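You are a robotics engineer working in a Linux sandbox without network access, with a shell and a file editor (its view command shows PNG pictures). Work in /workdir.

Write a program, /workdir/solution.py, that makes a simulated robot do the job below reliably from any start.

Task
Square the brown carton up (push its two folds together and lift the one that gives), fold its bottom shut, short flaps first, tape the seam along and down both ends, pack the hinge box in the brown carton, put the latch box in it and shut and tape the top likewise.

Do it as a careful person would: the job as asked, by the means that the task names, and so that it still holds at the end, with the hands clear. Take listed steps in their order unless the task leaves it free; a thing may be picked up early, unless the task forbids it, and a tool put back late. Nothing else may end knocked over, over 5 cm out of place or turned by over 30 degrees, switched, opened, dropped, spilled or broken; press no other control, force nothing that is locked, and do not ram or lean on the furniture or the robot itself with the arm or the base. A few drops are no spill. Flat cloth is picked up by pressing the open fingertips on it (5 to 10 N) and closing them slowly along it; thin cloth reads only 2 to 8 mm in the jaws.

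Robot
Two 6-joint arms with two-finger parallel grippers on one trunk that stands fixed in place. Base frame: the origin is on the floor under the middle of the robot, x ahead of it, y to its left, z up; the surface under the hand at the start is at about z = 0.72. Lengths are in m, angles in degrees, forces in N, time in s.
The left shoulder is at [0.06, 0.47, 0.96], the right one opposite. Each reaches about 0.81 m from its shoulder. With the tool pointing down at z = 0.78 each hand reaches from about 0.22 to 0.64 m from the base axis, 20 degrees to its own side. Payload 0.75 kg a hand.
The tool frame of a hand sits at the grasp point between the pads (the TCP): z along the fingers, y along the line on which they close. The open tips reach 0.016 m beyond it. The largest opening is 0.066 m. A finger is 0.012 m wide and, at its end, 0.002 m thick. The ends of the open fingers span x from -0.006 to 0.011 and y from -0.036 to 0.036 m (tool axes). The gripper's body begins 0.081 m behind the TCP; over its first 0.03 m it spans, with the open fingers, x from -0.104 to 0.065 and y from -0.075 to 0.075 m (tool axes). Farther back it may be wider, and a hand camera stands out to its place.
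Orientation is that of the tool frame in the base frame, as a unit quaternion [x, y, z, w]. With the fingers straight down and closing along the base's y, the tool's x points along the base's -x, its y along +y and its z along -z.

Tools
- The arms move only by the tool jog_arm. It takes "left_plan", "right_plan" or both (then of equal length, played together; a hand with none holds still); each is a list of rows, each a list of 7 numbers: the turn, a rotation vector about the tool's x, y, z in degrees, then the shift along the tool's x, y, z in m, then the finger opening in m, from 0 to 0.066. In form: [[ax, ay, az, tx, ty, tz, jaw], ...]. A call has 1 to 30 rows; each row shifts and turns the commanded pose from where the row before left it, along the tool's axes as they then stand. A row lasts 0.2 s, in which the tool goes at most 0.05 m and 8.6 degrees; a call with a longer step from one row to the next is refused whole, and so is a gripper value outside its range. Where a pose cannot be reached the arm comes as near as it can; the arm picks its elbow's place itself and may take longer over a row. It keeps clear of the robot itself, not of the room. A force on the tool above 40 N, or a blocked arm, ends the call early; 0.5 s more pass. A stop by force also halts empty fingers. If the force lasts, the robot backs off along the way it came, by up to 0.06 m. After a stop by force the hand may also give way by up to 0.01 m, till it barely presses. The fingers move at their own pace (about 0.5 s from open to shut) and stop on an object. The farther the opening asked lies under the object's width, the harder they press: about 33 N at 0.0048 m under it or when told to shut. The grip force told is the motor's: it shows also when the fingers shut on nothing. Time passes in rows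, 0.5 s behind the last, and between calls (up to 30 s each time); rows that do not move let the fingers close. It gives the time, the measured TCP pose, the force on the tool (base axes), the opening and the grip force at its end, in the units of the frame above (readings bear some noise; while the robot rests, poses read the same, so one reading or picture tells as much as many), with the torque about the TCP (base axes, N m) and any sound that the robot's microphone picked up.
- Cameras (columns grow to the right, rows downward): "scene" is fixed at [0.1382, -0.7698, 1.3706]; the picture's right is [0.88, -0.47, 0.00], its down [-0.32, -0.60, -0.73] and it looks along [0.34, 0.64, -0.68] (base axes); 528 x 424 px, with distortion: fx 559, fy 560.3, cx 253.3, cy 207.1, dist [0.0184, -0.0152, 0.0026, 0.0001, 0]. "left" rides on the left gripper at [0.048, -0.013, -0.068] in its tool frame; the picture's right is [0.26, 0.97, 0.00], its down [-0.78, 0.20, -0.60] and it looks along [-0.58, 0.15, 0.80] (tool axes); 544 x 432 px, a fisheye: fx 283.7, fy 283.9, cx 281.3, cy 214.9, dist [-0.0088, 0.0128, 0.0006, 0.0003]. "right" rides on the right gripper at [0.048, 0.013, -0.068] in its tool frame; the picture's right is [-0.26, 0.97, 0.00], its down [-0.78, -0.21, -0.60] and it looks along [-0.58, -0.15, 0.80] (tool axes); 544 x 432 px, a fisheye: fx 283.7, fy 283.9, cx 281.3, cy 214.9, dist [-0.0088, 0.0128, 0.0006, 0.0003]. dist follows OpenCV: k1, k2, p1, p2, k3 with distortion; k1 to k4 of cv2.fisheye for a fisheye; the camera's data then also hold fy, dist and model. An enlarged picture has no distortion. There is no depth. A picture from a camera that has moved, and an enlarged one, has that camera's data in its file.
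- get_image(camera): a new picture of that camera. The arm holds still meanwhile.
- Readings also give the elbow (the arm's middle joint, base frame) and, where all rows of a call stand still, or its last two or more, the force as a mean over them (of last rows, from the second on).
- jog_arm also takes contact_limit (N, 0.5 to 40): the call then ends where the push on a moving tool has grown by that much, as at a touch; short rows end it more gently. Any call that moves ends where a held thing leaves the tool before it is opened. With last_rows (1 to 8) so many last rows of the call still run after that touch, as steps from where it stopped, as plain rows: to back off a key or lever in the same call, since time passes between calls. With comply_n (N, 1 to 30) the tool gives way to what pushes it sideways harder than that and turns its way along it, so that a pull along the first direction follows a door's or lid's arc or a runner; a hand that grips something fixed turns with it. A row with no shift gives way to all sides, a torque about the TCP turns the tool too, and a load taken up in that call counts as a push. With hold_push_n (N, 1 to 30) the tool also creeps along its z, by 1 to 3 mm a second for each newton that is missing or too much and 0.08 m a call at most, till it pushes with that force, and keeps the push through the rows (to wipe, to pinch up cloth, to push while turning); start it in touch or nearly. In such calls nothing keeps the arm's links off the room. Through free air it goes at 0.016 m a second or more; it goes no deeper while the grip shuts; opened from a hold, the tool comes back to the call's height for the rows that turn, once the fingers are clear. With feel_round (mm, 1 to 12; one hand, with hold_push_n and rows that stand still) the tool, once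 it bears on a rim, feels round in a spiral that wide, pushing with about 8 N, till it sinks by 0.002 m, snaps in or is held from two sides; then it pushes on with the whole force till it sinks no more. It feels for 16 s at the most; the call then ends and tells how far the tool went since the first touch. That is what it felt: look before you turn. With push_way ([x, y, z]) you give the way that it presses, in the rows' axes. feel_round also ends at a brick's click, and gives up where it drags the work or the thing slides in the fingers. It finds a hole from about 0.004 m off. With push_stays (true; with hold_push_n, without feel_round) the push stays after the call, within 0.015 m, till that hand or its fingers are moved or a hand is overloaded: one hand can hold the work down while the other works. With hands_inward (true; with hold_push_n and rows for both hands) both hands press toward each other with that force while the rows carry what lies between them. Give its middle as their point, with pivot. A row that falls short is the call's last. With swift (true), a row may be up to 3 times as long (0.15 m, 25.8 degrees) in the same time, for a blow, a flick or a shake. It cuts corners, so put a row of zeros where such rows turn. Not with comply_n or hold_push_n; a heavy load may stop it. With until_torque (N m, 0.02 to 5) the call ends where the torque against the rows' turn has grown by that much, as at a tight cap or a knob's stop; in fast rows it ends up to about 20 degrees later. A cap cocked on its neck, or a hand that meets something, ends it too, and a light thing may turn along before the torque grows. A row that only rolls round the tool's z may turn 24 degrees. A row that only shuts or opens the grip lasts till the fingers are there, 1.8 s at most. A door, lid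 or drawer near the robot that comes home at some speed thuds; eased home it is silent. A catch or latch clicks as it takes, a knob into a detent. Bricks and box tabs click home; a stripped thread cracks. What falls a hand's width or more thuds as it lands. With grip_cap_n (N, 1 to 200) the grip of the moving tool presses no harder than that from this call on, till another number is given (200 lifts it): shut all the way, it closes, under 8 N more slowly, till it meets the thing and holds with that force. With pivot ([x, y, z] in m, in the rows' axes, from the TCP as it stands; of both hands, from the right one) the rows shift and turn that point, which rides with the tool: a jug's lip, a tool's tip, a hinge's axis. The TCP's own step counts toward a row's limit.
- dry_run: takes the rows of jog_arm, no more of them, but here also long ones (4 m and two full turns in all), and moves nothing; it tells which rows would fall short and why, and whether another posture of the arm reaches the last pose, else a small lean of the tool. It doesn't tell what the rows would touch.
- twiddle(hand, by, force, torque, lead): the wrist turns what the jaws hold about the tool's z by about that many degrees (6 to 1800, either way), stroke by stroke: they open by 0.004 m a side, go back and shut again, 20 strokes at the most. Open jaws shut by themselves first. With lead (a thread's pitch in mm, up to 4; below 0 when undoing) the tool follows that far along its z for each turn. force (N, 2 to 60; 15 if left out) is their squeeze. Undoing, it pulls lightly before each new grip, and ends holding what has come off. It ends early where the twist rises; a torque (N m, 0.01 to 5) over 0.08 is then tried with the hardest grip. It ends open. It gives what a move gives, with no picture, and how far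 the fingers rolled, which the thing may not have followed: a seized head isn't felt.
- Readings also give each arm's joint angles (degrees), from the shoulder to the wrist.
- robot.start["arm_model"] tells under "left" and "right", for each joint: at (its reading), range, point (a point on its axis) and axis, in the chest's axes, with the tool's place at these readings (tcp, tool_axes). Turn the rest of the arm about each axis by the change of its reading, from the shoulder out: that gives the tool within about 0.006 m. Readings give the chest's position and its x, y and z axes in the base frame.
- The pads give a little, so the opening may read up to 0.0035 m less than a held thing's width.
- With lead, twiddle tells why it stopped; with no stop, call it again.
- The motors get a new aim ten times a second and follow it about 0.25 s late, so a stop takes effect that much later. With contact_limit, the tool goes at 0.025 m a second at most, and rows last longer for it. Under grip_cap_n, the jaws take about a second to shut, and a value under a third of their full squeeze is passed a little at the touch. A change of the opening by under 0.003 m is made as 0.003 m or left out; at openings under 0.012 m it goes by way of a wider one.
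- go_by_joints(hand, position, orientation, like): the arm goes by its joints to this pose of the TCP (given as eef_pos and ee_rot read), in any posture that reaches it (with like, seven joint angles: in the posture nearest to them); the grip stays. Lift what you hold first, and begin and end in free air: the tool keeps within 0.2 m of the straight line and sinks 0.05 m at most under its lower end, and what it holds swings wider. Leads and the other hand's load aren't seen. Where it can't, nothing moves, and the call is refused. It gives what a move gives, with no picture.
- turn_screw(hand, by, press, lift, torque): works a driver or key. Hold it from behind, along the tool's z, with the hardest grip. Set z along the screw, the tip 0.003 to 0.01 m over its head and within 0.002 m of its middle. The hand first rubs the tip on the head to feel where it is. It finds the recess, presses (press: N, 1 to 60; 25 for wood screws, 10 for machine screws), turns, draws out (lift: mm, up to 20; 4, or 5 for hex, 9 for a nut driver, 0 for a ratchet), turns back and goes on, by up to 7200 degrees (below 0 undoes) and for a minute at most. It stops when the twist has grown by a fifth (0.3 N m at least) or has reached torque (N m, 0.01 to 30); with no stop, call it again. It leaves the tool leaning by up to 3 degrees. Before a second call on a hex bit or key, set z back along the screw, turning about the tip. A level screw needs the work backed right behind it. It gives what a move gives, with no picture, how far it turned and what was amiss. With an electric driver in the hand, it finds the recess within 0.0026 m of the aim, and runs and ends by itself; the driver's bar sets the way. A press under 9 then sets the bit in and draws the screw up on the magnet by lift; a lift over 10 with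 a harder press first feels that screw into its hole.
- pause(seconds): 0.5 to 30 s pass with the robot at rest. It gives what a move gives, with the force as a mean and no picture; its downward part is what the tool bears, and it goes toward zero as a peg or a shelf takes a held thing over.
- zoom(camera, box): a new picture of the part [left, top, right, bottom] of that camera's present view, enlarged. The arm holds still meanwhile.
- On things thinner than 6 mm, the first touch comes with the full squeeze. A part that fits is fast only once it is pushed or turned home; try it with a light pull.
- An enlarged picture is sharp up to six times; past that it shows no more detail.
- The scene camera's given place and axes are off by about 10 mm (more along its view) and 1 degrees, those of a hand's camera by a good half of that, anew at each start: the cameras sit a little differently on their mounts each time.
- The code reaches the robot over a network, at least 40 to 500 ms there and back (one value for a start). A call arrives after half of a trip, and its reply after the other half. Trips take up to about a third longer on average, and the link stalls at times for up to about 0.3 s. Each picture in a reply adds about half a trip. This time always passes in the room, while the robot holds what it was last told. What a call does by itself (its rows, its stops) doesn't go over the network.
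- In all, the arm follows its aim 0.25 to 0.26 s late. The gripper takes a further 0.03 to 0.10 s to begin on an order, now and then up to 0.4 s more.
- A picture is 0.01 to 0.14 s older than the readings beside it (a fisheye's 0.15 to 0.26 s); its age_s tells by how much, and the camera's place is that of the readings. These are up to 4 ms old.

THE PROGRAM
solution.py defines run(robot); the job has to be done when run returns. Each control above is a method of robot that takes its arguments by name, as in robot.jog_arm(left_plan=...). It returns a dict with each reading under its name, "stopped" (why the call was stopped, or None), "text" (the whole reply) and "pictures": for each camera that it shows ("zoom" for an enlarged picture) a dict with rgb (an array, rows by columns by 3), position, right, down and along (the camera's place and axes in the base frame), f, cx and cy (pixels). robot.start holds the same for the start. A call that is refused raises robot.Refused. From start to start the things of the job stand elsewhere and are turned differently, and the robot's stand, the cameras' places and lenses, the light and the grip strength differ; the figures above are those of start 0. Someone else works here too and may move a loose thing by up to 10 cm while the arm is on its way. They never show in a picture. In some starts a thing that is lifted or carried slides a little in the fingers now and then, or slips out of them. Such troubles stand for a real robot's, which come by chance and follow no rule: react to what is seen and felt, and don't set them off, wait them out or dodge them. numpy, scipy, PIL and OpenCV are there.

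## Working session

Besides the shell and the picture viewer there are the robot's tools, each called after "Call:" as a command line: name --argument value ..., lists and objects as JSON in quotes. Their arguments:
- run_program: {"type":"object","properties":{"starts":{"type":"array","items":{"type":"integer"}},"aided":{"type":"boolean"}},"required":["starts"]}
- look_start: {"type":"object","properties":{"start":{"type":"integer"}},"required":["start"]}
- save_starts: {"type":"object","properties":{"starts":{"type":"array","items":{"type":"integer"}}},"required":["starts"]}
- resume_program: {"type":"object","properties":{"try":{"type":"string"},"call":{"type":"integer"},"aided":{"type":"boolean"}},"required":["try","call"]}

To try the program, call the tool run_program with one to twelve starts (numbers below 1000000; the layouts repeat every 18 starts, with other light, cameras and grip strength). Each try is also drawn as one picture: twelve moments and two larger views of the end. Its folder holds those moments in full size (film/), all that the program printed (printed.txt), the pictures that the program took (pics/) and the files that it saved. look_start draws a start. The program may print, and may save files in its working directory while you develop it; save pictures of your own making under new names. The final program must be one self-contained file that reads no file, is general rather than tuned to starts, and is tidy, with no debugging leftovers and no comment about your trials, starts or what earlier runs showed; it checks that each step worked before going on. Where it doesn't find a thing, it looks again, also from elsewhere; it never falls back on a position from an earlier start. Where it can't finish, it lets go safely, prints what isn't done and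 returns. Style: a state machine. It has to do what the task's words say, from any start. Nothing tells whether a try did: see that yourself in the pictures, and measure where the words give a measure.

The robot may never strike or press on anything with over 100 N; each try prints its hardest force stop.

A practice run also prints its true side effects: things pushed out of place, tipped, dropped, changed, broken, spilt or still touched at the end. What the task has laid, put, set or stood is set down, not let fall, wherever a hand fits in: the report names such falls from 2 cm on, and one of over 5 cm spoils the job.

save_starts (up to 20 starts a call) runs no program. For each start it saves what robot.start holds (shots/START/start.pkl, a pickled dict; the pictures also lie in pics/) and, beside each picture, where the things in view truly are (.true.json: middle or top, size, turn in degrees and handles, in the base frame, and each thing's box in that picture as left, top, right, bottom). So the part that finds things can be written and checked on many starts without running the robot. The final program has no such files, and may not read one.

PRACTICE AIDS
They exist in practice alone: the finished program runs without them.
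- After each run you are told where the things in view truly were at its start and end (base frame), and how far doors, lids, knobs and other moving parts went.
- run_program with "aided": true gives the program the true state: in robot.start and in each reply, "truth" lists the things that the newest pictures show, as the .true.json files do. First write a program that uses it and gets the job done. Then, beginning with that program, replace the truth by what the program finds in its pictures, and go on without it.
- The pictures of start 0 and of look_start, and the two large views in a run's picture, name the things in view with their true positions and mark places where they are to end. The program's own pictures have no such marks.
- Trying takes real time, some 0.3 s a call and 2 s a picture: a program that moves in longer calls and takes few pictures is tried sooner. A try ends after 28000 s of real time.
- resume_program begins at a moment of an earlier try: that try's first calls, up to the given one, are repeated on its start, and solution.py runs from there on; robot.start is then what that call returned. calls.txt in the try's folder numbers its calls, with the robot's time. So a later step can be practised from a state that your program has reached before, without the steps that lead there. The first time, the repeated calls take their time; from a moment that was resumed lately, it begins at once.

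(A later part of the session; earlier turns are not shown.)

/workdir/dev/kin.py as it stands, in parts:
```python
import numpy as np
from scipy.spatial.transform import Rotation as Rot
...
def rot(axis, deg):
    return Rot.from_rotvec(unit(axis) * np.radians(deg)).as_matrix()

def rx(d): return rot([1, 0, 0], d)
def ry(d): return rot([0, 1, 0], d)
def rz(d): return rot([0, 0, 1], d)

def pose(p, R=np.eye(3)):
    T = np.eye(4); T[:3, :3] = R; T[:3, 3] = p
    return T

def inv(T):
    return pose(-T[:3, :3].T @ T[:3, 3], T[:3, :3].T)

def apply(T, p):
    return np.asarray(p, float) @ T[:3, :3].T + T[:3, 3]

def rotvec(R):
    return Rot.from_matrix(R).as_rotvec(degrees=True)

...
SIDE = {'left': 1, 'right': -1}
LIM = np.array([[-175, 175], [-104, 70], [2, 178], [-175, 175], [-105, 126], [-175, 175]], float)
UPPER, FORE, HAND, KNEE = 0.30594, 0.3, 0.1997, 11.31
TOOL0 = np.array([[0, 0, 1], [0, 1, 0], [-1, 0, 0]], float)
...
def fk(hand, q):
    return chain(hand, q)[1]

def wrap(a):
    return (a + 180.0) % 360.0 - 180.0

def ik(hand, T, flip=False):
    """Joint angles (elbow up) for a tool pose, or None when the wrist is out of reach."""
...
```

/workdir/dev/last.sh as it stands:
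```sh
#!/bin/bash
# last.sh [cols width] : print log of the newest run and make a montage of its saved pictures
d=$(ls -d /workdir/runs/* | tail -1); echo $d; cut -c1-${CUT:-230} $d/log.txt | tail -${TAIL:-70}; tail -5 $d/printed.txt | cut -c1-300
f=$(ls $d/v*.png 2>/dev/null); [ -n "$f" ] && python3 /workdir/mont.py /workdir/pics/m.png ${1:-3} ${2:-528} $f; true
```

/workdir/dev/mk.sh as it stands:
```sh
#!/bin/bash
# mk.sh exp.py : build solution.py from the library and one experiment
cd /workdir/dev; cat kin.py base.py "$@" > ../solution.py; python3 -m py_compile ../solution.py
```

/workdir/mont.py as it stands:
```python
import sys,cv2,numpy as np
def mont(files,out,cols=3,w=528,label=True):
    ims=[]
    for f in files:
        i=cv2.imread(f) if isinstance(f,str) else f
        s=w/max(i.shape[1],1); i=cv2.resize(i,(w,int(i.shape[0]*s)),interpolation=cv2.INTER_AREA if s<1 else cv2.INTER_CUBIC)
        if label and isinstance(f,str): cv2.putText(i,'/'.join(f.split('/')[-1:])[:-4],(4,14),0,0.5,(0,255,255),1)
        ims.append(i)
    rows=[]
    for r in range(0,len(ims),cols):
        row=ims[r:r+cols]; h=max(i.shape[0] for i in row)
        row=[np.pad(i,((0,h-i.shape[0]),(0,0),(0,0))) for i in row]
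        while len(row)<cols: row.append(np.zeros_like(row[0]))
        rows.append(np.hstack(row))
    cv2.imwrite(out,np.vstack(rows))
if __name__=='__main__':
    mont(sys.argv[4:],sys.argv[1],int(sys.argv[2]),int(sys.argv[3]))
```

```bash
cd /workdir/dev && python3 - <<'EOF'
s=open('kin.py').read()
s=s[:s.index("def ik(")]+'''def ik(hand, T, near=None):
    """Joint angles (elbow up) for a tool pose, with the wrist as near as can be to the given angles."""
    s = SIDE[hand]
    w = T[:3, 3] - HAND * T[:3, 2] - [0.06, 0.47 * s, 0.96]
    head = np.degrees(np.arctan2(w[1], w[0])); r = np.hypot(w[0], w[1]); d = np.linalg.norm(w)
    if d > UPPER + FORE - 1e-4: return None
    a = np.degrees(np.arccos((UPPER**2 + d * d - FORE**2) / (2 * UPPER * d)))
    b = np.degrees(np.arccos((UPPER**2 + FORE**2 - d * d) / (2 * UPPER * FORE)))
    q2 = np.degrees(np.arctan2(r, w[2])) - a - KNEE
    q3 = 180 - b + KNEE
    M = (rz(head) @ ry(q2 + q3 - 90)).T @ T[:3, :3] @ TOOL0.T
    a5 = np.degrees(np.arccos(np.clip(M[0, 0], -1, 1)))
    a4 = np.degrees(np.arctan2(M[1, 0], -M[2, 0])); a6 = np.degrees(np.arctan2(M[0, 1], M[0, 2]))
    q = np.array([-s * head, q2, q3, -s * a4, a5, -s * a6])
    if near is None: return q
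    both = [near + wrap(v - near) for v in (q, q * [1, 1, 1, 1, -1, 1] + [0, 0, 0, 180, 0, 180])]
    return min(both, key=lambda v: np.abs(v - near).sum())
'''
s=s.replace('''def rx(d): return rot([1, 0, 0], d)
def ry(d): return rot([0, 1, 0], d)
def rz(d): return rot([0, 0, 1], d)''','''def rx(d):
    c, s = math.cos(math.radians(d)), math.sin(math.radians(d))
    return np.array([[1, 0, 0], [0, c, -s], [0, s, c]])

def ry(d):
    c, s = math.cos(math.radians(d)), math.sin(math.radians(d))
    return np.array([[c, 0, s], [0, 1, 0], [-s, 0, c]])

def rz(d):
    c, s = math.cos(math.radians(d)), math.sin(math.radians(d))
    return np.array([[c, -s, 0], [s, c, 0], [0, 0, 1]])''').replace("import numpy as np","import math\nimport numpy as np")
open('kin.py','w').write(s)
EOF
cat > base.py <<'EOF'
import pickle, cv2, json
np.set_printoptions(precision=4, suppress=True, linewidth=160)
_f=open('log.txt','a')
def print(*a):
    _f.write(' '.join(map(str,a))+'\n'); _f.flush()
LAG = np.array([0.14, 0.87, 0.52, 0.22, 0.27, 0.25])
def at(p, R, local=(0, 0, 0.016)):
    return pose(np.array(p, float) - R @ np.array(local, float), R)
def shift(T, d): return pose(T[:3, 3] + d, T[:3, :3])
def blend(a, b, t):
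    w = Rot.from_matrix(a[:3, :3].T @ b[:3, :3]).as_rotvec()
    return pose(a[:3, 3] + (b[:3, 3] - a[:3, 3]) * t, a[:3, :3] @ Rot.from_rotvec(w * t).as_matrix())
def apart(a, b):
    return np.linalg.norm(b[:3, 3] - a[:3, 3]), np.linalg.norm(rotvec(a[:3, :3].T @ b[:3, :3]))
class Bot:
    def __init__(s, robot, off=None):
        s.robot = robot; s.r = robot.start; s.log = []; s.n = 0
        s.off = {h: np.array(off[h]) if off else np.zeros(6) for h in SIDE}
        s.cmd = {h: s.read(h) for h in SIDE}
        s.goal = {h: s.q(h) for h in SIDE}
        s.drag = {h: np.zeros(6) for h in SIDE}
        s.jaw = {h: s.r[h + '_finger_gap'] for h in SIDE}
        s.truth = {}; s.note(s.r)
    def restore(s, run, n):
        L = pickle.load(open(f'/workdir/runs/{run}/state.pkl', 'rb'))
        s.cmd, s.goal, s.drag, s.jaw, r = L[n]; s.n = n
        if 'left_eef_pos' not in s.r: s.r = r
        s.states = {k: v for k, v in L.items() if k <= n}
    states = {}
    def keep(s):
        s.states[s.n] = pickle.loads(pickle.dumps((s.cmd, s.goal, s.drag, s.jaw, {k: v for k, v in s.r.items() if k not in ('pictures', 'truth')})))
        pickle.dump(s.states, open('state.pkl', 'wb'))
    def note(s, r):
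        s.seen = set()
        for t in r.get('truth', []) or []: s.truth[t['name']] = t; s.seen.add(t['name'])
    def call(s, name, **kw):
        r = getattr(s.robot, name)(**kw); s.n += 1
        s.log.append((name, kw, {k: v for k, v in r.items() if k != 'pictures'}, {h: s.cmd[h].copy() for h in SIDE}))
        if 'left_eef_pos' in r: s.r = r
        s.note(r); s.keep()
        return r
    def dump(s): pickle.dump(s.log, open('log.pkl', 'wb'))
    def read(s, h): return pose(s.r[h + '_eef_pos'], Rot.from_quat(s.r[h + '_ee_rot']).as_matrix())
    def q(s, h): return ik(h, s.read(h), np.delete(s.r[h + '_joint angles'], 2)) + s.off[h]
    def meas(s, h): return fk(h, s.q(h))
    def aim(s, h): return fk(h, s.goal[h])
    def force(s, h): return np.array(s.r[h + '_wrist_force'])
    def show(s, tag, hands=('left', 'right')):
        for h in hands:
            M = s.meas(h); C = s.aim(h)
            print(f"[{s.n}] {tag} {h[0]} p{M[:3,3]} d{np.round((M[:3,3]-C[:3,3])*1000,1)} dr{np.round(rotvec(M[:3,:3]@C[:3,:3].T),1)} F{s.force(h)} T{s.r[h+'_ft_torque']} gap {s.r[h+'_finger_gap']} g {s.r[h+'_grasp_force']} q{s.q(h).round(0)}", (s.r['stopped'] or '')[:90])
        extra = [l for l in s.r['text'].split('\n') if not l.startswith(('clock', 'left_', 'right_', 'chest', 'right joints', 'left joints', 'stops so far', 'stopped in'))]
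        if extra: print('    ', extra)
    def carton(s, tag=''):
        t = s.truth; o = f'[{s.n}] {tag} '
        g = lambda n: ('%.0f' % t[n]['now'] + ('' if n in s.seen else '?')) if n in t else '-'
        if 'brown carton' in t: c = t['brown carton']; o += f"c{c['centre']}{'' if 'brown carton' in s.seen else '?'} yaw {c['yaw']} tilt {c['tilt']} "
        o += 'wall ' + ' '.join(g('brown carton %s wall' % w) for w in ('left', 'right', 'back'))
        for e in ('bottom', 'top'):
            o += ' | %s LRFB ' % e + ' '.join(g('brown carton %s %s flap' % (w, e)) for w in ('left', 'right', 'front', 'back'))
        print('    ', o)
    def go(s, left=None, right=None, step=0.03, turn=7.0, jaw=None, hold=0, joints=False, free=False, **kw):
        """Each hand runs through its list of poses (or joint angles); both lists are played together."""
        paths = {h: ([p] if isinstance(p, np.ndarray) else list(p)) for h, p in (('left', left), ('right', right)) if p is not None}
        if jaw:
            for h in jaw: paths.setdefault(h, [s.goal[h]])
            s.jaw.update(jaw)
        seq = {h: [s.goal[h]] for h in paths}
        for i in range(max(len(p) for p in paths.values())):
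            way = {}
            for h, p in paths.items():
                a, b = seq[h][-1], p[min(i, len(p) - 1)]
                if b.ndim == 2 and joints: b = ik(h, b, a)
                if b.ndim == 1: way[h] = lambda t, h=h, a=a, b=b: a + (b - a) * t
                else: way[h] = lambda t, h=h, a=fk(h, a), b=b: ik(h, blend(a, b, t), seq[h][-1])
            k = 1
            for h in way:
                P = [fk(h, way[h](t)) for t in np.linspace(0, 1, 7)]
                d = np.array([apart(a, b) for a, b in zip(P, P[1:])]).max(0) * 6
                k = max(k, int(np.ceil(max(d[0] / step, d[1] / turn) - 1e-6)))
            for j in range(1, k + 1):
                for h in way: seq[h].append(way[h](j / k))
        for h in seq:
            seq[h] += [seq[h][-1]] * hold
            Q = np.array(seq[h])
            if (Q < LIM[:, 0]).any() or (Q > LIM[:, 1]).any(): print('!! limit', h, Q.min(0).round(), Q.max(0).round())
        m = len(next(iter(seq.values()))) - 1
        for i in range(0, m, 30):
            plan = {}
            for h, Q in seq.items():
                rows = []
                for a, b in zip(Q[i:i + 30], Q[i + 1:i + 31]):
                    s.drag[h] = np.clip(s.drag[h] + (b - a) / 0.25, -1, 1)
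                    C = fk(h, b - s.off[h] + LAG * s.drag[h])
                    d, w = apart(s.cmd[h], C); C = blend(s.cmd[h], C, min(1, 0.049 / max(d, 1e-9), 8.5 / max(w, 1e-9)))
                    D = inv(s.cmd[h]) @ C; s.cmd[h] = C; s.goal[h] = b
                    rows.append([*map(float, rotvec(D[:3, :3])), *map(float, D[:3, 3]), float(s.jaw[h])])
                plan[h + '_plan'] = rows
            r = s.call('jog_arm', **plan, **kw)
            if r['stopped']:
                for h in seq: s.cmd[h] = s.read(h); s.goal[h] = s.q(h); s.drag[h] = np.zeros(6)
                break
        if 'hold_push_n' in kw or 'comply_n' in kw:
            for h in seq: s.goal[h] = s.q(h); s.cmd[h] = fk(h, s.goal[h] - s.off[h] + LAG * s.drag[h])
        elif free and not r['stopped']:
            for h in seq: s.cmd[h] = blend(s.cmd[h], fk(h, s.q(h) - s.off[h] + LAG * s.drag[h]), 0.6)
        s.keep()
        return r
    def pic(s, cam, name=None, box=None):
        r = s.call('zoom', camera=cam, box=[int(v) for v in box]) if box is not None else s.call('get_image', camera=cam)
        p = r['pictures']['zoom' if box is not None else cam]
        if name:
            cv2.imwrite(name + '.png', p['rgb'][:, :, ::-1])
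            pickle.dump((p, {h: s.q(h) for h in SIDE}, r.get('truth')), open(name + '.pkl', 'wb'))
        return p
OFF0={'left':[0.55,0.76,-0.96,-2.36,1.49,-1.82],'right':[1.22,-0.01,0.62,-3.03,-1.77,-5.37]}
EOF
cat > e2.py <<'EOF'
def run(robot):
    b = Bot(robot,OFF0)
    RL=aim([0,-1,-1],[1,0,0]); RR=aim([0,0.3,-1],[0,1,0.3])
    x=0.32; toe=(0.011,0,0.016)
    b.go(left=at([x,-0.005,0.85],RL,toe),right=at([x,-0.41,0.85],RR),jaw={'left':0.05,'right':0.0},free=True); b.show('high')
    b.go(left=at([x,-0.01,0.74],RL,toe),right=at([x,-0.41,0.74],RR),step=0.02,free=True); b.show('low')
    b.go(left=at([x,-0.01,0.722],RL,toe),right=at([x,-0.41,0.724],RR),step=0.004); b.show('low')
    b.pic('left','v0'); b.pic('right','v1')
    b.go(right=at([x,-0.39,0.724],RR),step=0.004); b.show('in'); b.carton()
    way=list(map(float,RR.T@[0,1,0]))
    b.go(right=b.goal['right'],hold=8,hold_push_n=5,push_way=way); b.show('push'); b.carton()
    b.pic('left','v2'); b.pic('right','v3')
    for i in range(2):
        b.go(right=shift(b.aim('right'),[0,0,0.02]),step=0.003,hold_push_n=5,push_way=way); b.show('lift'); b.carton()
    b.pic('scene','v5'); b.carton()
    b.dump()
EOF
./mk.sh e2.py
```

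```text
(no output)
```

Call:
run_program --starts '[0]' --aided true

```text
start 0: the program ran to its end; ended at 17 s after 12 calls; force stops 0; side effects: pk carton right is still touched; pk carton left is still touched; picture: runs/008_start0/film.png
truly, at the start (base frame, m): brown carton middle [0.32, -0.135, 0.722], turned -90.0 degrees; hinge box middle [0.394, 0.201, 0.734], turned -170.0 degrees; brown carton inside top [0.28, -0.135, 0.798], turned -90.0 degrees; latch box middle [0.444, 0.1, 0.737], turned 175.0 degrees; brown carton left wall middle [0.32, -0.1, 0.728], turned to 2.0 degrees (shut 90.0, open 0.0); brown carton left top flap middle [0.4, -0.1, 0.728], turned to 0.0 degrees (shut 90.0, open 0.0); brown carton left bottom flap middle [0.24, -0.1, 0.728], turned to 0.0 degrees (shut 90.0, open 0.0); brown carton front top flap middle [0.404, -0.135, 0.722], turned to 0.0 degrees (shut 90.0, open 0.0); brown carton front bottom flap middle [0.236, -0.135, 0.722], turned to 0.0 degrees (shut 90.0, open 0.0); brown carton back wall middle [0.32, -0.285, 0.731], turned to 178.0 degrees (shut 90.0, open 0.0); brown carton back top flap middle [0.404, -0.285, 0.731], turned to 0.0 degrees (shut 90.0, open 0.0); brown carton back bottom flap middle [0.236, -0.285, 0.731], turned to 0.0 degrees (shut 90.0, open 0.0); brown carton right wall middle [0.32, -0.32, 0.724], turned to 2.0 degrees (shut 90.0, open 0.0); brown carton right top flap middle [0.4, -0.32, 0.724], turned to -0.0 degrees (shut 90.0, open 0.0); brown carton right bottom flap middle [0.24, -0.32, 0.724], turned to -0.0 degrees (shut 90.0, open 0.0); leaflet middle [0.699, -0.21, 0.853], turned -90.0 degrees
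truly, at the end (base frame, m): brown carton middle [0.321, -0.124, 0.733], turned -90.0 degrees; hinge box middle [0.394, 0.201, 0.734], turned -170.0 degrees; brown carton inside top [0.281, -0.116, 0.81], turned -90.0 degrees; latch box middle [0.444, 0.1, 0.737], turned 175.0 degrees; brown carton left wall middle [0.321, -0.089, 0.736], turned to 2.0 degrees (shut 90.0, open 0.0); brown carton right wall middle [0.32, -0.308, 0.756], turned to 2.0 degrees (shut 90.0, open 0.0); brown carton left top flap middle [0.401, -0.089, 0.736], turned to 0.0 degrees (shut 90.0, open 0.0); brown carton left bottom flap middle [0.241, -0.089, 0.736], turned to 0.0 degrees (shut 90.0, open 0.0); brown carton right top flap middle [0.4, -0.308, 0.756], turned to -0.0 degrees (shut 90.0, open 0.0); brown carton right bottom flap middle [0.24, -0.308, 0.756], turned to -0.0 degrees (shut 90.0, open 0.0); brown carton back wall middle [0.32, -0.273, 0.759], turned to 178.0 degrees (shut 90.0, open 0.0); brown carton front top flap middle [0.404, -0.125, 0.733], turned to 0.0 degrees (shut 90.0, open 0.0); brown carton back top flap middle [0.404, -0.273, 0.759], turned to 0.0 degrees (shut 90.0, open 0.0); brown carton back bottom flap middle [0.236, -0.272, 0.759], turned to 0.0 degrees (shut 90.0, open 0.0); brown carton front bottom flap middle [0.237, -0.124, 0.733], turned to 0.0 degrees (shut 90.0, open 0.0); red tape gun middle [0.354, -0.556, 0.749], turned 10.0 degrees
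truly, parts that move: brown carton left wall turns from 90 (shut) to 0 (open) degrees: 2 at the start, 2 to 2 on the way, 2 at the end; brown carton left top flap turns from 90 (shut) to 0 (open) degrees: 0 at the start, 0 to 0 on the way, 0 at the end; brown carton left bottom flap turns from 90 (shut) to 0 (open) degrees: 0 at the start, 0 to 0 on the way, 0 at the end; brown carton front top flap turns from 90 (shut) to 0 (open) degrees: 0 at the start, 0 to 0 on the way, 0 at the end; brown carton front bottom flap turns from 90 (shut) to 0 (open) degrees: 0 at the start, 0 to 0 on the way, 0 at the end; brown carton back wall turns from 90 (shut) to 0 (open) degrees: 178 at the start, 178 to 178 on the way, 178 at the end; brown carton back top flap turns from 90 (shut) to 0 (open) degrees: 0 at the start, 0 to 0 on the way, 0 at the end; brown carton back bottom flap turns from 90 (shut) to 0 (open) degrees: 0 at the start, 0 to 0 on the way, 0 at the end
```

```bash
/workdir/dev/last.sh 5 380
```

```text
/workdir/runs/008_start0
[1] high l p[ 0.3191 -0.0004  0.8697] d[-0.9  1.   0.6] dr[ 0.2 -0.1 -0. ] F[-7.4  7.6  3.1] T[0.06, -0.25, 0.17] gap 0.0501 g 0.0 q[ 52.  26. 103.  66.  28. -92.] 
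[1] high r p[ 0.3179 -0.4131  0.8637] d[-2.1  1.5 -1.7] dr[1.  0.4 0.3] F[0.3 0.7 4.2] T[0.03, 0.24, 0.14] gap 0.0 g 26.2 q[ -1.  -3. 137.  24.  49. -17.] 
[2] low l p[ 0.3226 -0.0061  0.7601] d[2.6 0.4 1. ] dr[-0.  -0.1 -0.2] F[-5.2  7.9  5. ] T[-0.2, 0.16, -0.2] gap 0.0501 g 0.1 q[  52.   42.  101.   93.   26. -123.] 
[2] low r p[ 0.3199 -0.4133  0.7567] d[-0.1  1.3  1.3] dr[ 0.2  0.  -0.2] F[ 2.3 -1.4  5.6] T[0.13, 0.19, 0.08] gap 0.0 g 26.3 q[ -0.  18. 141.  40.  27. -36.] 
[3] low l p[ 0.3197 -0.0073  0.7418] d[-0.3 -0.8  0.7] dr[ 0.  -0.3 -0. ] F[-4.7  7.2  6.2] T[-0.1, 0.07, -0.17] gap 0.0501 g 0.1 q[  52.   45.  101.   98.   26. -128.] 
[3] low r p[ 0.3204 -0.414   0.7384] d[ 0.4  0.6 -0.9] dr[ 0.3  0.1 -0.1] F[-5.  -0.7  6. ] T[0.18, 0.21, 0.11] gap 0.0 g 25.7 q[ -1.  22. 140.  45.  25. -42.] 
[6] in l p[ 0.3199 -0.008   0.7416] d[-0.1 -1.5  0.5] dr[-0.  -0.3 -0.1] F[-4.2  6.9  6.9] T[-0.08, 0.05, -0.18] gap 0.0501 g 0.1 q[  52.   45.  100.   98.   26. -128.] 
[6] in r p[ 0.3229 -0.3947  0.7385] d[ 2.9 -0.1 -0.8] dr[ 0.2 -0.   0.1] F[-5.  -2.1  6.3] T[0.21, 0.19, 0.16] gap 0.0 g 25.5 q[  4.  22. 139.  46.  24. -39.] 
     [6]  c[0.32, -0.128, 0.722] yaw -90.0 tilt 0 wall 2 2 178 | bottom LRFB 0 -0 0 0 | top LRFB 0 -0 0 0
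[7] push l p[ 0.3211 -0.0073  0.7407] d[ 1.1 -0.8 -0.4] dr[ 0.1 -0.1  0.3] F[-4.6  9.5  7.2] T[0.03, -0.02, 0.14] gap 0.0499 g 0.1 q[  52.   45.  100.   98.   26. -127.] 
[7] push r p[ 0.3243 -0.391   0.7386] d[0. 0. 0.] dr[0. 0. 0.] F[-3.1 -6.4  6. ] T[0.13, 0.28, 0.2] gap 0.0 g 25.6 q[  5.  22. 139.  46.  23. -38.] 
     [7]  c[0.321, -0.125, 0.722] yaw -90.0 tilt 0 wall 2 2 178 | bottom LRFB 0 -0 0 0 | top LRFB 0 -0 0 0
[10] lift l p[ 0.3218 -0.0068  0.7405] d[ 1.8 -0.3 -0.6] dr[ 0.1 -0.1  0.3] F[-4.8  8.6  7.4] T[-0.01, -0.03, 0.14] gap 0.0499 g 0.0 q[  52.   45.  100.   98.   26. -127.] 
[10] lift r p[ 0.323  -0.3899  0.7585] d[0. 0. 0.] dr[0. 0. 0.] F[ 6.8 -5.4 -9.5] T[-0.21, -0.25, -0.09] gap 0.0 g 25.3 q[  5.  18. 140.  40.  26. -32.] 
     [10]  c[0.321, -0.125, 0.728] yaw -90.0 tilt 3 wall 2 2 178 | bottom LRFB 0 -0 0 0 | top LRFB 0 -0 0 0
[11] lift l p[ 0.3221 -0.0068  0.7405] d[ 2.1 -0.3 -0.6] dr[ 0.1 -0.1  0.1] F[-4.4  8.1  7.8] T[0.15, 0.03, -0.01] gap 0.0499 g 0.0 q[  52.   45.  100.   98.   26. -127.] 
[11] lift r p[ 0.3219 -0.3885  0.7783] d[0. 0. 0.] dr[0. 0. 0.] F[ 2.2 -4.2 -9. ] T[-0.16, -0.27, -0.05] gap 0.0 g 25.3 q[  5.  13. 140.  35.  29. -26.] 
     [11]  c[0.321, -0.124, 0.733] yaw -90.0 tilt 6 wall 2 2 178 | bottom LRFB 0 -0 0 0 | top LRFB 0 -0 0 0
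     [12]  c[0.321, -0.124, 0.733] yaw -90.0 tilt 6 wall 2 2 178 | bottom LRFB 0 -0 0 0 | top LRFB 0 -0 0 0
```

View /workdir/pics/m.png

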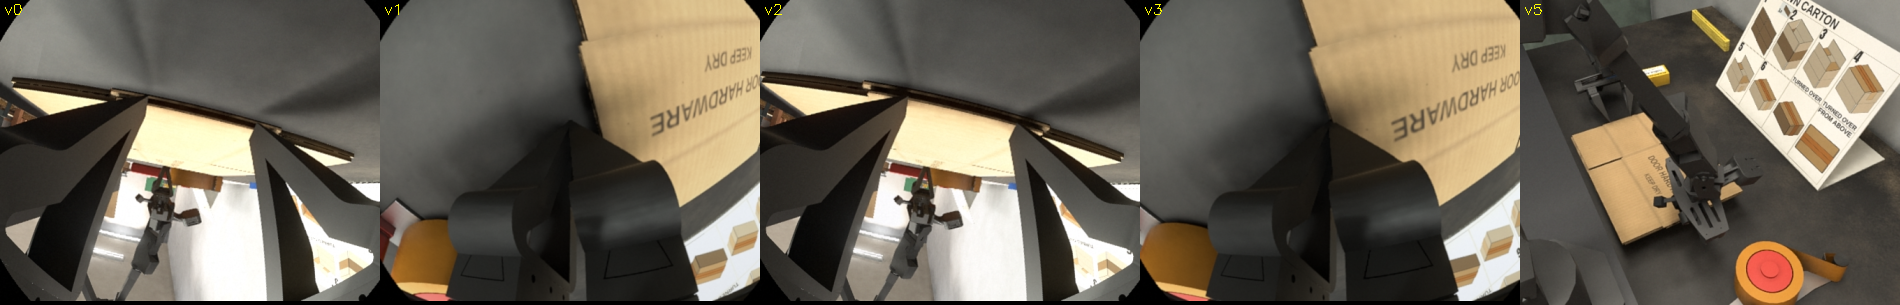

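```bash
cd /workdir/dev && cat > e3.py <<'EOF'
def run(robot):
    b = Bot(robot,OFF0); b.restore('008_start0',7)
    RR=aim([0,0.3,-1],[0,1,0.3]); way=list(map(float,RR.T@[0,1,0]))
    for f in (8,12,16,20,25):
        b.go(right=b.goal['right'],hold=8,hold_push_n=f,push_way=way); b.show('push%d'%f,['right']); b.carton()
        if b.truth['brown carton left wall']['now']>6: break
        b.go(right=shift(b.aim('right'),[0,0,0.006]),step=0.002,hold_push_n=f,push_way=way); b.show('lift',['right']); b.carton()
        if b.truth['brown carton left wall']['now']>6: break
    b.pic('left','v2',[120,60,420,260]); b.pic('right','v3')
    b.pic('scene','v5',[100,200,400,424]); b.carton()
EOF
./mk.sh e3.py; cat ../runs/008_start0/calls.txt | tr '\n' ';'
```

```text
1 3.4 s jog_arm;2 5.3 s jog_arm;3 7.1 s jog_arm;4 7.3 s get_image;5 7.6 s get_image;6 9.6 s jog_arm;7 12.1 s jog_arm;8 12.3 s get_image;9 12.6 s get_image;10 14.8 s jog_arm;11 16.9 s jog_arm;12 17.2 s get_image;
```

Call:
resume_program --try "008_start0" --call 7 --aided true

```text
start 0: the program ran to its end; ended at 33 s after 13 calls; force stops 0; side effects: pk carton right is still touched; pk carton left is still touched; pk carton back is still touched; picture: runs/009_start0/film.png
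truly, at the start (base frame, m): brown carton middle [0.32, -0.135, 0.722], turned -90.0 degrees; hinge box middle [0.394, 0.201, 0.734], turned -170.0 degrees; brown carton inside top [0.28, -0.135, 0.798], turned -90.0 degrees; latch box middle [0.444, 0.1, 0.737], turned 175.0 degrees; brown carton left wall middle [0.32, -0.1, 0.728], turned to 2.0 degrees (shut 90.0, open 0.0); brown carton left top flap middle [0.4, -0.1, 0.728], turned to 0.0 degrees (shut 90.0, open 0.0); brown carton left bottom flap middle [0.24, -0.1, 0.728], turned to 0.0 degrees (shut 90.0, open 0.0); brown carton front top flap middle [0.404, -0.135, 0.722], turned to 0.0 degrees (shut 90.0, open 0.0); brown carton front bottom flap middle [0.236, -0.135, 0.722], turned to 0.0 degrees (shut 90.0, open 0.0); brown carton back wall middle [0.32, -0.285, 0.731], turned to 178.0 degrees (shut 90.0, open 0.0); brown carton back top flap middle [0.404, -0.285, 0.731], turned to 0.0 degrees (shut 90.0, open 0.0); brown carton back bottom flap middle [0.236, -0.285, 0.731], turned to 0.0 degrees (shut 90.0, open 0.0); brown carton right wall middle [0.32, -0.32, 0.724], turned to 2.0 degrees (shut 90.0, open 0.0); brown carton right top flap middle [0.4, -0.32, 0.724], turned to -0.0 degrees (shut 90.0, open 0.0); brown carton right bottom flap middle [0.24, -0.32, 0.724], turned to -0.0 degrees (shut 90.0, open 0.0); leaflet middle [0.699, -0.21, 0.853], turned -90.0 degrees
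truly, at the end (base frame, m): brown carton middle [0.326, -0.12, 0.73], turned -90.0 degrees; hinge box middle [0.394, 0.201, 0.734], turned -170.0 degrees; brown carton inside top [0.286, -0.114, 0.806], turned -90.0 degrees; latch box middle [0.444, 0.1, 0.737], turned 175.0 degrees; brown carton left wall middle [0.326, -0.084, 0.734], turned to 2.1 degrees (shut 90.0, open 0.0); brown carton right wall middle [0.326, -0.304, 0.747], turned to 2.0 degrees (shut 90.0, open 0.0); brown carton left top flap middle [0.406, -0.084, 0.734], turned to 0.0 degrees (shut 90.0, open 0.0); brown carton right bottom flap middle [0.246, -0.304, 0.747], turned to -0.0 degrees (shut 90.0, open 0.0); brown carton right top flap middle [0.406, -0.304, 0.747], turned to -0.0 degrees (shut 90.0, open 0.0); brown carton left bottom flap middle [0.246, -0.084, 0.734], turned to 0.0 degrees (shut 90.0, open 0.0); brown carton back wall middle [0.326, -0.269, 0.751], turned to 178.0 degrees (shut 90.0, open 0.0); brown carton front top flap middle [0.41, -0.12, 0.73], turned to 0.1 degrees (shut 90.0, open 0.0); brown carton back bottom flap middle [0.242, -0.269, 0.75], turned to 0.0 degrees (shut 90.0, open 0.0); brown carton back top flap middle [0.41, -0.269, 0.751], turned to 0.0 degrees (shut 90.0, open 0.0); brown carton front bottom flap middle [0.242, -0.12, 0.73], turned to 0.1 degrees (shut 90.0, open 0.0); red tape gun middle [0.354, -0.556, 0.749], turned 10.0 degrees
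truly, parts that move: brown carton left wall turns from 90 (shut) to 0 (open) degrees: 2 at the start, 2 to 2.1 on the way, 2.1 at the end; brown carton left top flap turns from 90 (shut) to 0 (open) degrees: 0 at the start, 0 to 0 on the way, 0 at the end; brown carton left bottom flap turns from 90 (shut) to 0 (open) degrees: 0 at the start, 0 to 0 on the way, 0 at the end; brown carton front top flap turns from 90 (shut) to 0 (open) degrees: 0 at the start, 0 to 0.1 on the way, 0.1 at the end; brown carton front bottom flap turns from 90 (shut) to 0 (open) degrees: 0 at the start, 0 to 0.1 on the way, 0.1 at the end; brown carton back wall turns from 90 (shut) to 0 (open) degrees: 178 at the start, 178 to 178 on the way, 178 at the end; brown carton back top flap turns from 90 (shut) to 0 (open) degrees: 0 at the start, 0 to 0 on the way, 0 at the end; brown carton back bottom flap turns from 90 (shut) to 0 (open) degrees: 0 at the start, 0 to 0 on the way, 0 at the end
```

```bash
/workdir/dev/last.sh 3 480
```

```text
/workdir/runs/009_start0
[8] push8 r p[ 0.3248 -0.3906  0.7387] d[0. 0. 0.] dr[0. 0. 0.] F[-5.  -9.7  7.8] T[0.11, 0.25, 0.22] gap 0.0 g 26.0 q[  5.  22. 139.  46.  23. -38.] 
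     [8]  c[0.322, -0.125, 0.722] yaw -90.0 tilt 0 wall 2 2 178 | bottom LRFB 0 -0 0 0 | top LRFB 0 -0 0 0
[9] lift r p[ 0.3249 -0.39    0.7447] d[0. 0. 0.] dr[0. 0. 0.] F[ 0.6 -7.4 -7.9] T[-0.21, -0.25, -0.07] gap 0.0 g 25.6 q[  5.  21. 139.  44.  24. -36.] 
     [9]  c[0.322, -0.124, 0.723] yaw -90.0 tilt 1 wall 2 2 178 | bottom LRFB 0 -0 0 0 | top LRFB 0 -0 0 0
[10] push12 r p[ 0.3246 -0.3895  0.745 ] d[0. 0. 0.] dr[0. 0. 0.] F[  1.3 -14.3  -6.9] T[0.07, 0.21, 0.17] gap 0.0 g 26.1 q[  5.  21. 139.  43.  24. -35.] 
     [10]  c[0.322, -0.124, 0.724] yaw -90.0 tilt 1 wall 2 2 178 | bottom LRFB 0 -0 0 0 | top LRFB 0 -0 0 0
[11] lift r p[ 0.3262 -0.389   0.7499] d[0. 0. 0.] dr[0. 0. 0.] F[  5.6 -13.1 -10.1] T[-0.26, -0.13, -0.06] gap 0.0 g 25.8 q[  5.  20. 139.  42.  25. -33.] 
     [11]  c[0.323, -0.123, 0.725] yaw -90.0 tilt 2 wall 2 2 178 | bottom LRFB 0 -0 0 0 | top LRFB 0 -0 0 0
[12] push16 r p[ 0.3258 -0.3883  0.7504] d[0. 0. 0.] dr[0. 0. 0.] F[  5.7 -19.1  -7. ] T[-0.08, 0.12, 0.26] gap 0.0 g 25.6 q[  6.  20. 139.  42.  24. -33.] 
     [12]  c[0.324, -0.123, 0.725] yaw -90.0 tilt 2 wall 2 2 178 | bottom LRFB 0 -0 0 0 | top LRFB 0 -0 0 0
[13] lift r p[ 0.3271 -0.3879  0.7555] d[0. 0. 0.] dr[0. 0. 0.] F[  6.8 -18.9 -10.1] T[-0.3, -0.12, 0.01] gap 0.0 g 25.5 q[  6.  19. 139.  40.  25. -31.] 
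     [13]  c[0.324, -0.123, 0.727] yaw -90.0 tilt 3 wall 2 2 178 | bottom LRFB 0 -0 0 0 | top LRFB 0 -0 0 0
[14] push20 r p[ 0.3268 -0.3869  0.7563] d[0. 0. 0.] dr[0. 0. 0.] F[  5.9 -22.4  -7.5] T[-0.14, 0.12, 0.2] gap 0.0 g 25.9 q[  6.  18. 139.  40.  25. -30.] 
     [14]  c[0.325, -0.122, 0.727] yaw -90.0 tilt 3 wall 2 2 178 | bottom LRFB 0 -0 0 0 | top LRFB 0 -0 0 0
[15] lift r p[ 0.3263 -0.3864  0.7618] d[0. 0. 0.] dr[0. 0. 0.] F[  2.8 -20.7  -8.7] T[-0.28, -0.21, 0.0] gap 0.0 g 25.8 q[  6.  17. 139.  38.  26. -28.] 
     [15]  c[0.325, -0.121, 0.728] yaw -90.0 tilt 4 wall 2 2 178 | bottom LRFB 0 -0 0 0 | top LRFB 0 -0 0 0
[16] push25 r p[ 0.3264 -0.3854  0.762 ] d[0. 0. 0.] dr[0. 0. 0.] F[  2.7 -27.5  -5.9] T[-0.16, 0.15, 0.23] gap 0.0 g 25.2 q[  7.  17. 139.  38.  26. -28.] 
     [16]  c[0.325, -0.121, 0.728] yaw -90.0 tilt 4 wall 2 2 178 | bottom LRFB 0 -0 0 0 | top LRFB 0 -0 0 0
[17] lift r p[ 0.327  -0.3846  0.767 ] d[0. 0. 0.] dr[0. 0. 0.] F[  3.1 -28.1  -8. ] T[-0.37, -0.13, 0.04] gap 0.0 g 25.6 q[  7.  16. 139.  37.  26. -26.] 
     [17]  c[0.326, -0.12, 0.73] yaw -90.0 tilt 4 wall 2 2 178 | bottom LRFB 0 -0 0 0 | top LRFB 0 -0 0 0
     [20]  c[0.326, -0.12, 0.73] yaw -90.0 tilt 4 wall 2 2 178 | bottom LRFB 0 -0 0 0 | top LRFB 0 -0 0 0
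```

View /workdir/pics/m.png

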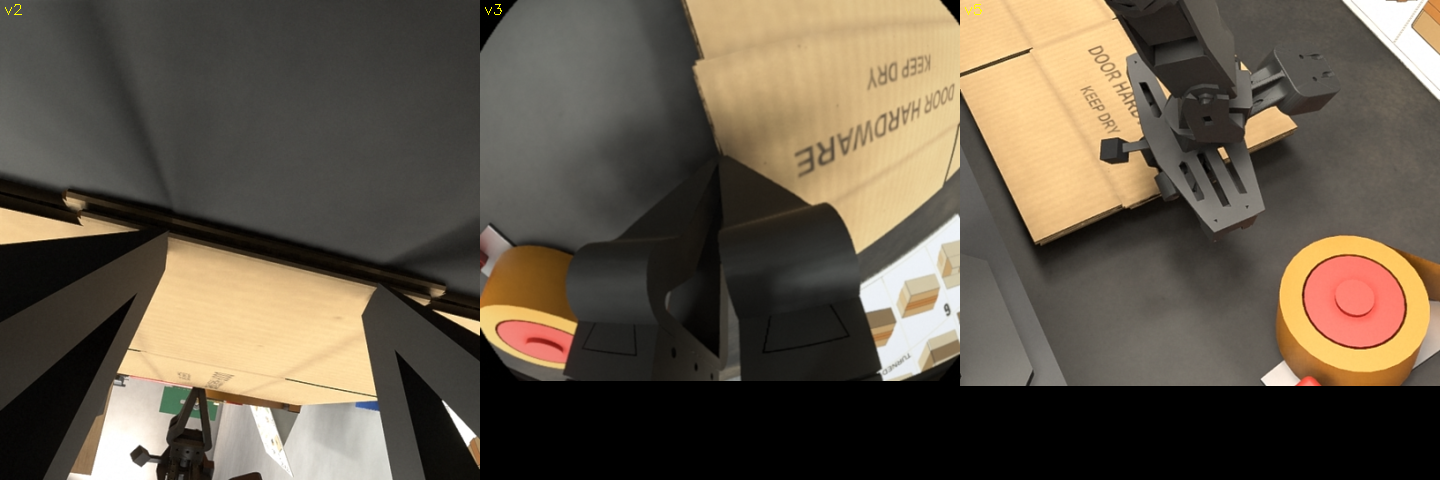

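```bash
cd /workdir/dev && cat > e2.py <<'EOF'
def run(robot):
    b = Bot(robot,OFF0)
    RL=aim([0,-0.85,-1],[0,1,-0.85]); RR=aim([0,0.0,-1],[0,1,0.0])
    x=0.32
    b.go(left=at([x,-0.01,0.85],RL),right=at([x,-0.41,0.85],RR),jaw={'left':0.0,'right':0.0},free=True); b.show('high')
    b.go(left=at([x,-0.015,0.74],RL),right=at([x,-0.41,0.74],RR),step=0.02,free=True); b.show('low')
    b.go(left=at([x,-0.015,0.726],RL),right=at([x,-0.41,0.724],RR),step=0.004); b.show('low')
    b.go(left=b.goal['left'],hold=6,hold_push_n=4,push_way=list(map(float,RL.T@[0,0,-1]))); b.show('touch',['left'])
    b.go(right=at([x,-0.392,0.724],RR),step=0.004); b.show('in'); b.carton()
    way=list(map(float,RR.T@[0,1,0]))
    b.go(right=b.goal['right'],hold=8,hold_push_n=5,push_way=way); b.show('push'); b.carton()
    for f in (8,12,16,20,25):
        b.go(right=shift(b.aim('right'),[0,0,0.006]),step=0.001,hold_push_n=f,push_way=way); b.show('lift%d'%f,['right']); b.carton(); print(b.truth['brown carton left wall']['now'])
        if b.truth['brown carton left wall']['now']>6: break
    b.pic('left','v2'); b.pic('right','v3')
    b.pic('scene','v5'); b.carton()
EOF
./mk.sh e2.py
```

```text
(no output)
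```

Call:
run_program --starts '[0]' --aided true

```text
start 0: the program ran to its end; ended at 24 s after 14 calls; force stops 0; side effects: pk carton is still touched; pk carton back is still touched; picture: runs/010_start0/film.png
truly, at the start (base frame, m): brown carton middle [0.32, -0.135, 0.722], turned -90.0 degrees; hinge box middle [0.394, 0.201, 0.734], turned -170.0 degrees; brown carton inside top [0.28, -0.135, 0.798], turned -90.0 degrees; latch box middle [0.444, 0.1, 0.737], turned 175.0 degrees; brown carton left wall middle [0.32, -0.1, 0.728], turned to 2.0 degrees (shut 90.0, open 0.0); brown carton left top flap middle [0.4, -0.1, 0.728], turned to 0.0 degrees (shut 90.0, open 0.0); brown carton left bottom flap middle [0.24, -0.1, 0.728], turned to 0.0 degrees (shut 90.0, open 0.0); brown carton front top flap middle [0.404, -0.135, 0.722], turned to 0.0 degrees (shut 90.0, open 0.0); brown carton front bottom flap middle [0.236, -0.135, 0.722], turned to 0.0 degrees (shut 90.0, open 0.0); brown carton back wall middle [0.32, -0.285, 0.731], turned to 178.0 degrees (shut 90.0, open 0.0); brown carton back top flap middle [0.404, -0.285, 0.731], turned to 0.0 degrees (shut 90.0, open 0.0); brown carton back bottom flap middle [0.236, -0.285, 0.731], turned to 0.0 degrees (shut 90.0, open 0.0); brown carton right wall middle [0.32, -0.32, 0.724], turned to 2.0 degrees (shut 90.0, open 0.0); brown carton right top flap middle [0.4, -0.32, 0.724], turned to -0.0 degrees (shut 90.0, open 0.0); brown carton right bottom flap middle [0.24, -0.32, 0.724], turned to -0.0 degrees (shut 90.0, open 0.0); leaflet middle [0.699, -0.21, 0.853], turned -90.0 degrees
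truly, at the end (base frame, m): brown carton middle [0.323, -0.127, 0.73], turned -91.0 degrees; brown carton inside top [0.283, -0.121, 0.806], turned -91.0 degrees; latch box middle [0.444, 0.1, 0.737], turned 175.0 degrees; brown carton right wall middle [0.319, -0.311, 0.745], turned to 2.0 degrees (shut 90.0, open 0.0); brown carton left wall middle [0.324, -0.091, 0.734], turned to 2.0 degrees (shut 90.0, open 0.0); brown carton right top flap middle [0.399, -0.313, 0.745], turned to -0.0 degrees (shut 90.0, open 0.0); brown carton back wall middle [0.32, -0.276, 0.749], turned to 178.0 degrees (shut 90.0, open 0.0); brown carton right bottom flap middle [0.24, -0.31, 0.745], turned to -0.0 degrees (shut 90.0, open 0.0); brown carton left top flap middle [0.404, -0.093, 0.734], turned to 0.0 degrees (shut 90.0, open 0.0); brown carton left bottom flap middle [0.244, -0.09, 0.733], turned to 0.0 degrees (shut 90.0, open 0.0); brown carton back top flap middle [0.404, -0.277, 0.749], turned to 0.0 degrees (shut 90.0, open 0.0); brown carton back bottom flap middle [0.236, -0.274, 0.749], turned to 0.0 degrees (shut 90.0, open 0.0); brown carton front bottom flap middle [0.239, -0.125, 0.729], turned to 0.0 degrees (shut 90.0, open 0.0); red tape gun middle [0.354, -0.556, 0.749], turned 10.0 degrees; leaflet middle [0.699, -0.21, 0.853], turned -90.0 degrees
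truly, parts that move: brown carton left wall turns from 90 (shut) to 0 (open) degrees: 2 at the start, 2 to 2 on the way, 2 at the end; brown carton left top flap turns from 90 (shut) to 0 (open) degrees: 0 at the start, 0 to 0 on the way, 0 at the end; brown carton left bottom flap turns from 90 (shut) to 0 (open) degrees: 0 at the start, 0 to 0 on the way, 0 at the end; brown carton front top flap turns from 90 (shut) to 0 (open) degrees: 0 at the start, 0 to 0.1 on the way, 0.1 at the end; brown carton front bottom flap turns from 90 (shut) to 0 (open) degrees: 0 at the start, 0 to 0 on the way, 0 at the end; brown carton back wall turns from 90 (shut) to 0 (open) degrees: 178 at the start, 178 to 178 on the way, 178 at the end; brown carton back top flap turns from 90 (shut) to 0 (open) degrees: 0 at the start, 0 to 0 on the way, 0 at the end; brown carton back bottom flap turns from 90 (shut) to 0 (open) degrees: 0 at the start, 0 to 0 on the way, 0 at the end
```

```bash
/workdir/dev/last.sh 3 480
```

```text
/workdir/runs/010_start0
[1] high l p[0.3203 0.0024 0.8624] d[0.3 2.1 0.2] dr[ 0.5  0.  -0.4] F[ 1.1 -0.9  4.4] T[0.07, 0.18, -0.21] gap 0.0 g 25.9 q[ 52.  27. 100.  53.  30.  10.] 
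[1] high r p[ 0.3187 -0.4079  0.8635] d[-1.3  2.1 -2.5] dr[0.5 0.2 0.2] F[0.  1.2 4. ] T[-0.1, 0.22, 0.04] gap 0.0 g 26.2 q[ 13.  -3. 135.   1.  48.  12.] 
[2] low l p[ 0.3211 -0.0048  0.7537] d[ 1.1 -0.1  1.5] dr[-0.4  0.   0.1] F[-4.7  7.5  5.7] T[-0.11, 0.18, -0.25] gap 0.0 g 25.3 q[ 53.  42.  99.  82.  23. -21.] 
[2] low r p[ 0.3184 -0.4093  0.7567] d[-1.6  0.7  0.7] dr[0.6 0.4 0.1] F[2.1 0.5 5.8] T[-0.07, 0.24, 0.03] gap 0.0 g 26.3 q[ 13.  17. 139.   2.  24.  11.] 
[3] low l p[ 0.3206 -0.0053  0.7383] d[ 0.6 -0.6  0.1] dr[-0.4 -0.1  0.2] F[-4.6  7.2  6.3] T[-0.13, 0.17, -0.24] gap 0.0 g 26.0 q[ 53.  45.  99.  86.  23. -25.] 
[3] low r p[ 0.3173 -0.4109  0.739 ] d[-2.7 -0.9 -1. ] dr[ 0.   0.3 -0.4] F[-5.8 -1.2  5.7] T[-0.03, 0.29, -0.01] gap 0.0 g 25.9 q[ 13.  20. 139.   0.  21.  13.] 
[4] touch l p[ 0.3216 -0.0081  0.7315] d[0. 0. 0.] dr[0. 0. 0.] F[-6.2 10.6 11.7] T[-0.08, 0.13, -0.05] gap 0.0 g 25.5 q[ 53.  46.  98.  87.  23. -26.] 
[5] in l p[ 0.3217 -0.0081  0.7315] d[ 0.1 -0.1 -0. ] dr[ 0. -0.  0.] F[-4.1  9.2 11.1] T[-0.07, 0.18, -0.15] gap 0.0 g 25.5 q[ 53.  46.  98.  87.  23. -26.] 
[5] in r p[ 0.3234 -0.394   0.7407] d[ 3.4 -2.   0.7] dr[ 0.3 -0.3 -0.5] F[-6.2 -6.   6.1] T[0.05, -0.23, 0.02] gap 0.0 g 25.6 q[ 16.  21. 138.   0.  21.  16.] 
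     [5]  c[0.321, -0.13, 0.722] yaw -90.0 tilt 0 wall 2 2 178 | bottom LRFB 0 -0 0 0 | top LRFB 0 -0 0 0
[6] push l p[ 0.322  -0.0083  0.7315] d[ 0.4 -0.3 -0. ] dr[0. 0. 0.] F[-3.5  9.3  9.7] T[-0.1, 0.19, -0.16] gap 0.0 g 26.0 q[ 53.  46.  98.  87.  23. -26.] 
[6] push r p[ 0.3233 -0.394   0.7406] d[0. 0. 0.] dr[0. 0. 0.] F[-5.4 -7.6  6.9] T[0.02, -0.15, -0.02] gap 0.0 g 25.9 q[ 16.  21. 138.   0.  21.  16.] 
     [6]  c[0.321, -0.13, 0.722] yaw -90.0 tilt 0 wall 2 2 178 | bottom LRFB 0 -0 0 0 | top LRFB 0 -0 0 0
[7] lift8 r p[ 0.3231 -0.3927  0.7447] d[0. 0. 0.] dr[0. 0. 0.] F[  3.  -10.   -9.2] T[0.02, -0.14, 0.0] gap 0.0 g 25.6 q[ 17.  20. 137.  -1.  23.  18.] 
     [7]  c[0.322, -0.129, 0.723] yaw -91.0 tilt 1 wall 2 2 178 | bottom LRFB 0 -0 0 0 | top LRFB 0 -0 0 0
2.0
[8] lift12 r p[ 0.3211 -0.3914  0.7495] d[0. 0. 0.] dr[0. 0. 0.] F[  0.7 -15.6  -9.5] T[0.01, -0.16, -0.01] gap 0.0 g 25.7 q[ 17.  19. 137.  -1.  25.  19.] 
     [8]  c[0.322, -0.129, 0.725] yaw -91.0 tilt 1 wall 2 2 178 | bottom LRFB 0 -0 0 0 | top LRFB 0 -0 0 0
2.0
[9] lift16 r p[ 0.3204 -0.3903  0.7546] d[0. 0. 0.] dr[0. 0. 0.] F[ -1.2 -19.4  -7.5] T[-0.08, -0.15, 0.07] gap 0.0 g 24.9 q[ 18.  18. 137.  -2.  26.  19.] 
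     [9]  c[0.322, -0.128, 0.726] yaw -91.0 tilt 2 wall 2 2 178 | bottom LRFB 0 -0 0 0 | top LRFB 0 -0 0 0
2.0
[10] lift20 r p[ 0.3206 -0.3897  0.7608] d[0. 0. 0.] dr[0. 0. 0.] F[ -0.4 -23.4  -7.8] T[-0.09, -0.1, 0.03] gap 0.0 g 25.7 q[ 18.  17. 137.  -2.  28.  20.] 
     [10]  c[0.322, -0.128, 0.728] yaw -91.0 tilt 3 wall 2 2 178 | bottom LRFB 0 -0 0 0 | top LRFB 0 -0 0 0
2.0
[11] lift25 r p[ 0.3219 -0.3884  0.7663] d[0. 0. 0.] dr[0. 0. 0.] F[  0.6 -29.   -6.5] T[-0.11, 0.02, -0.08] gap 0.0 g 25.9 q[ 18.  16. 136.  -2.  29.  21.] 
     [11]  c[0.323, -0.127, 0.73] yaw -91.0 tilt 4 wall 2 2 178 | bottom LRFB 0 -0 0 0 | top LRFB 0 -0 0 0
2.0
     [14]  c[0.323, -0.127, 0.73] yaw -91.0 tilt 4 wall 2 2 178 | bottom LRFB 0 -0 0 0 | top LRFB 0 -0 0? 0
```

View /workdir/pics/m.png

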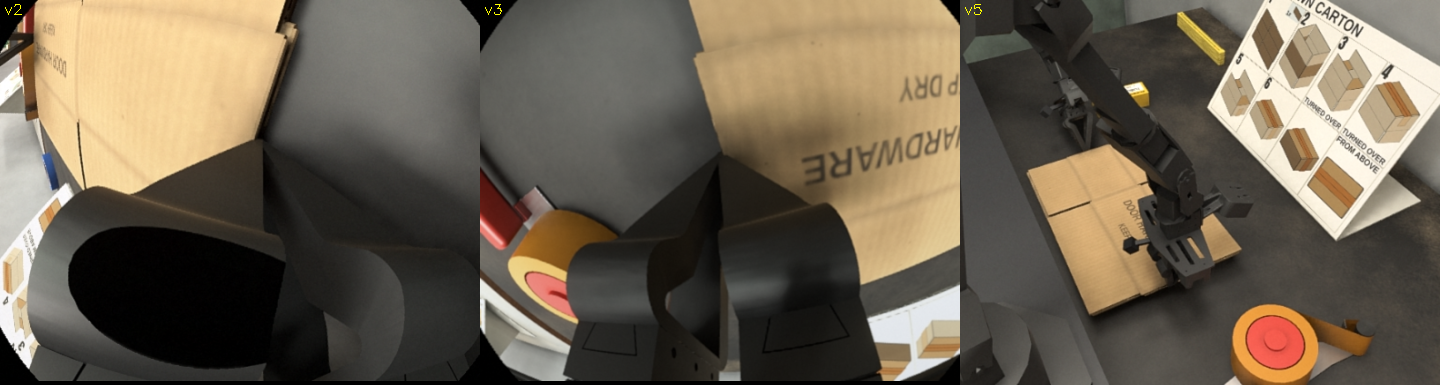

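```bash
cd /workdir/dev && cat > e3.py <<'EOF'
def run(robot):
    b = Bot(robot,OFF0); b.restore('010_start0',4); x=0.32
    RR=aim([0,0.6,-1],[0,1,0.6]); way=list(map(float,RR.T@[0,1,0]))
    ang=lambda: [b.truth['brown carton %s wall'%w]['now'] for w in('left','right','back')]
    for z in (0.7225,0.725,0.727,0.729,0.731):
        b.go(right=[at([x,-0.41,0.74],RR),at([x,-0.41,z],RR)],step=0.006,free=True)
        b.go(right=at([x,-0.391,z],RR),step=0.004)
        for f in (12,28):
            b.go(right=b.goal['right'],hold=10,hold_push_n=f,push_way=way); print(z,f,apply(b.meas('right'),[0,0,0.016]),b.force('right'),ang(),b.truth['brown carton']['centre'])
        if ang()[0]>6: break
        b.go(right=shift(b.aim('right'),[0,0,0.004]),step=0.001,hold=4,hold_push_n=28,push_way=way);  print('lift',apply(b.meas('right'),[0,0,0.016]),b.force('right'),ang(),b.truth['brown carton']['centre'])
        if ang()[0]>6: break
        b.go(right=shift(b.aim('right'),[0,-0.025,0]),step=0.005,free=True)
    b.pic('left','v2'); b.pic('right','v3')
    b.pic('scene','v5'); b.carton()
EOF
./mk.sh e3.py
```

```text
(no output)
```

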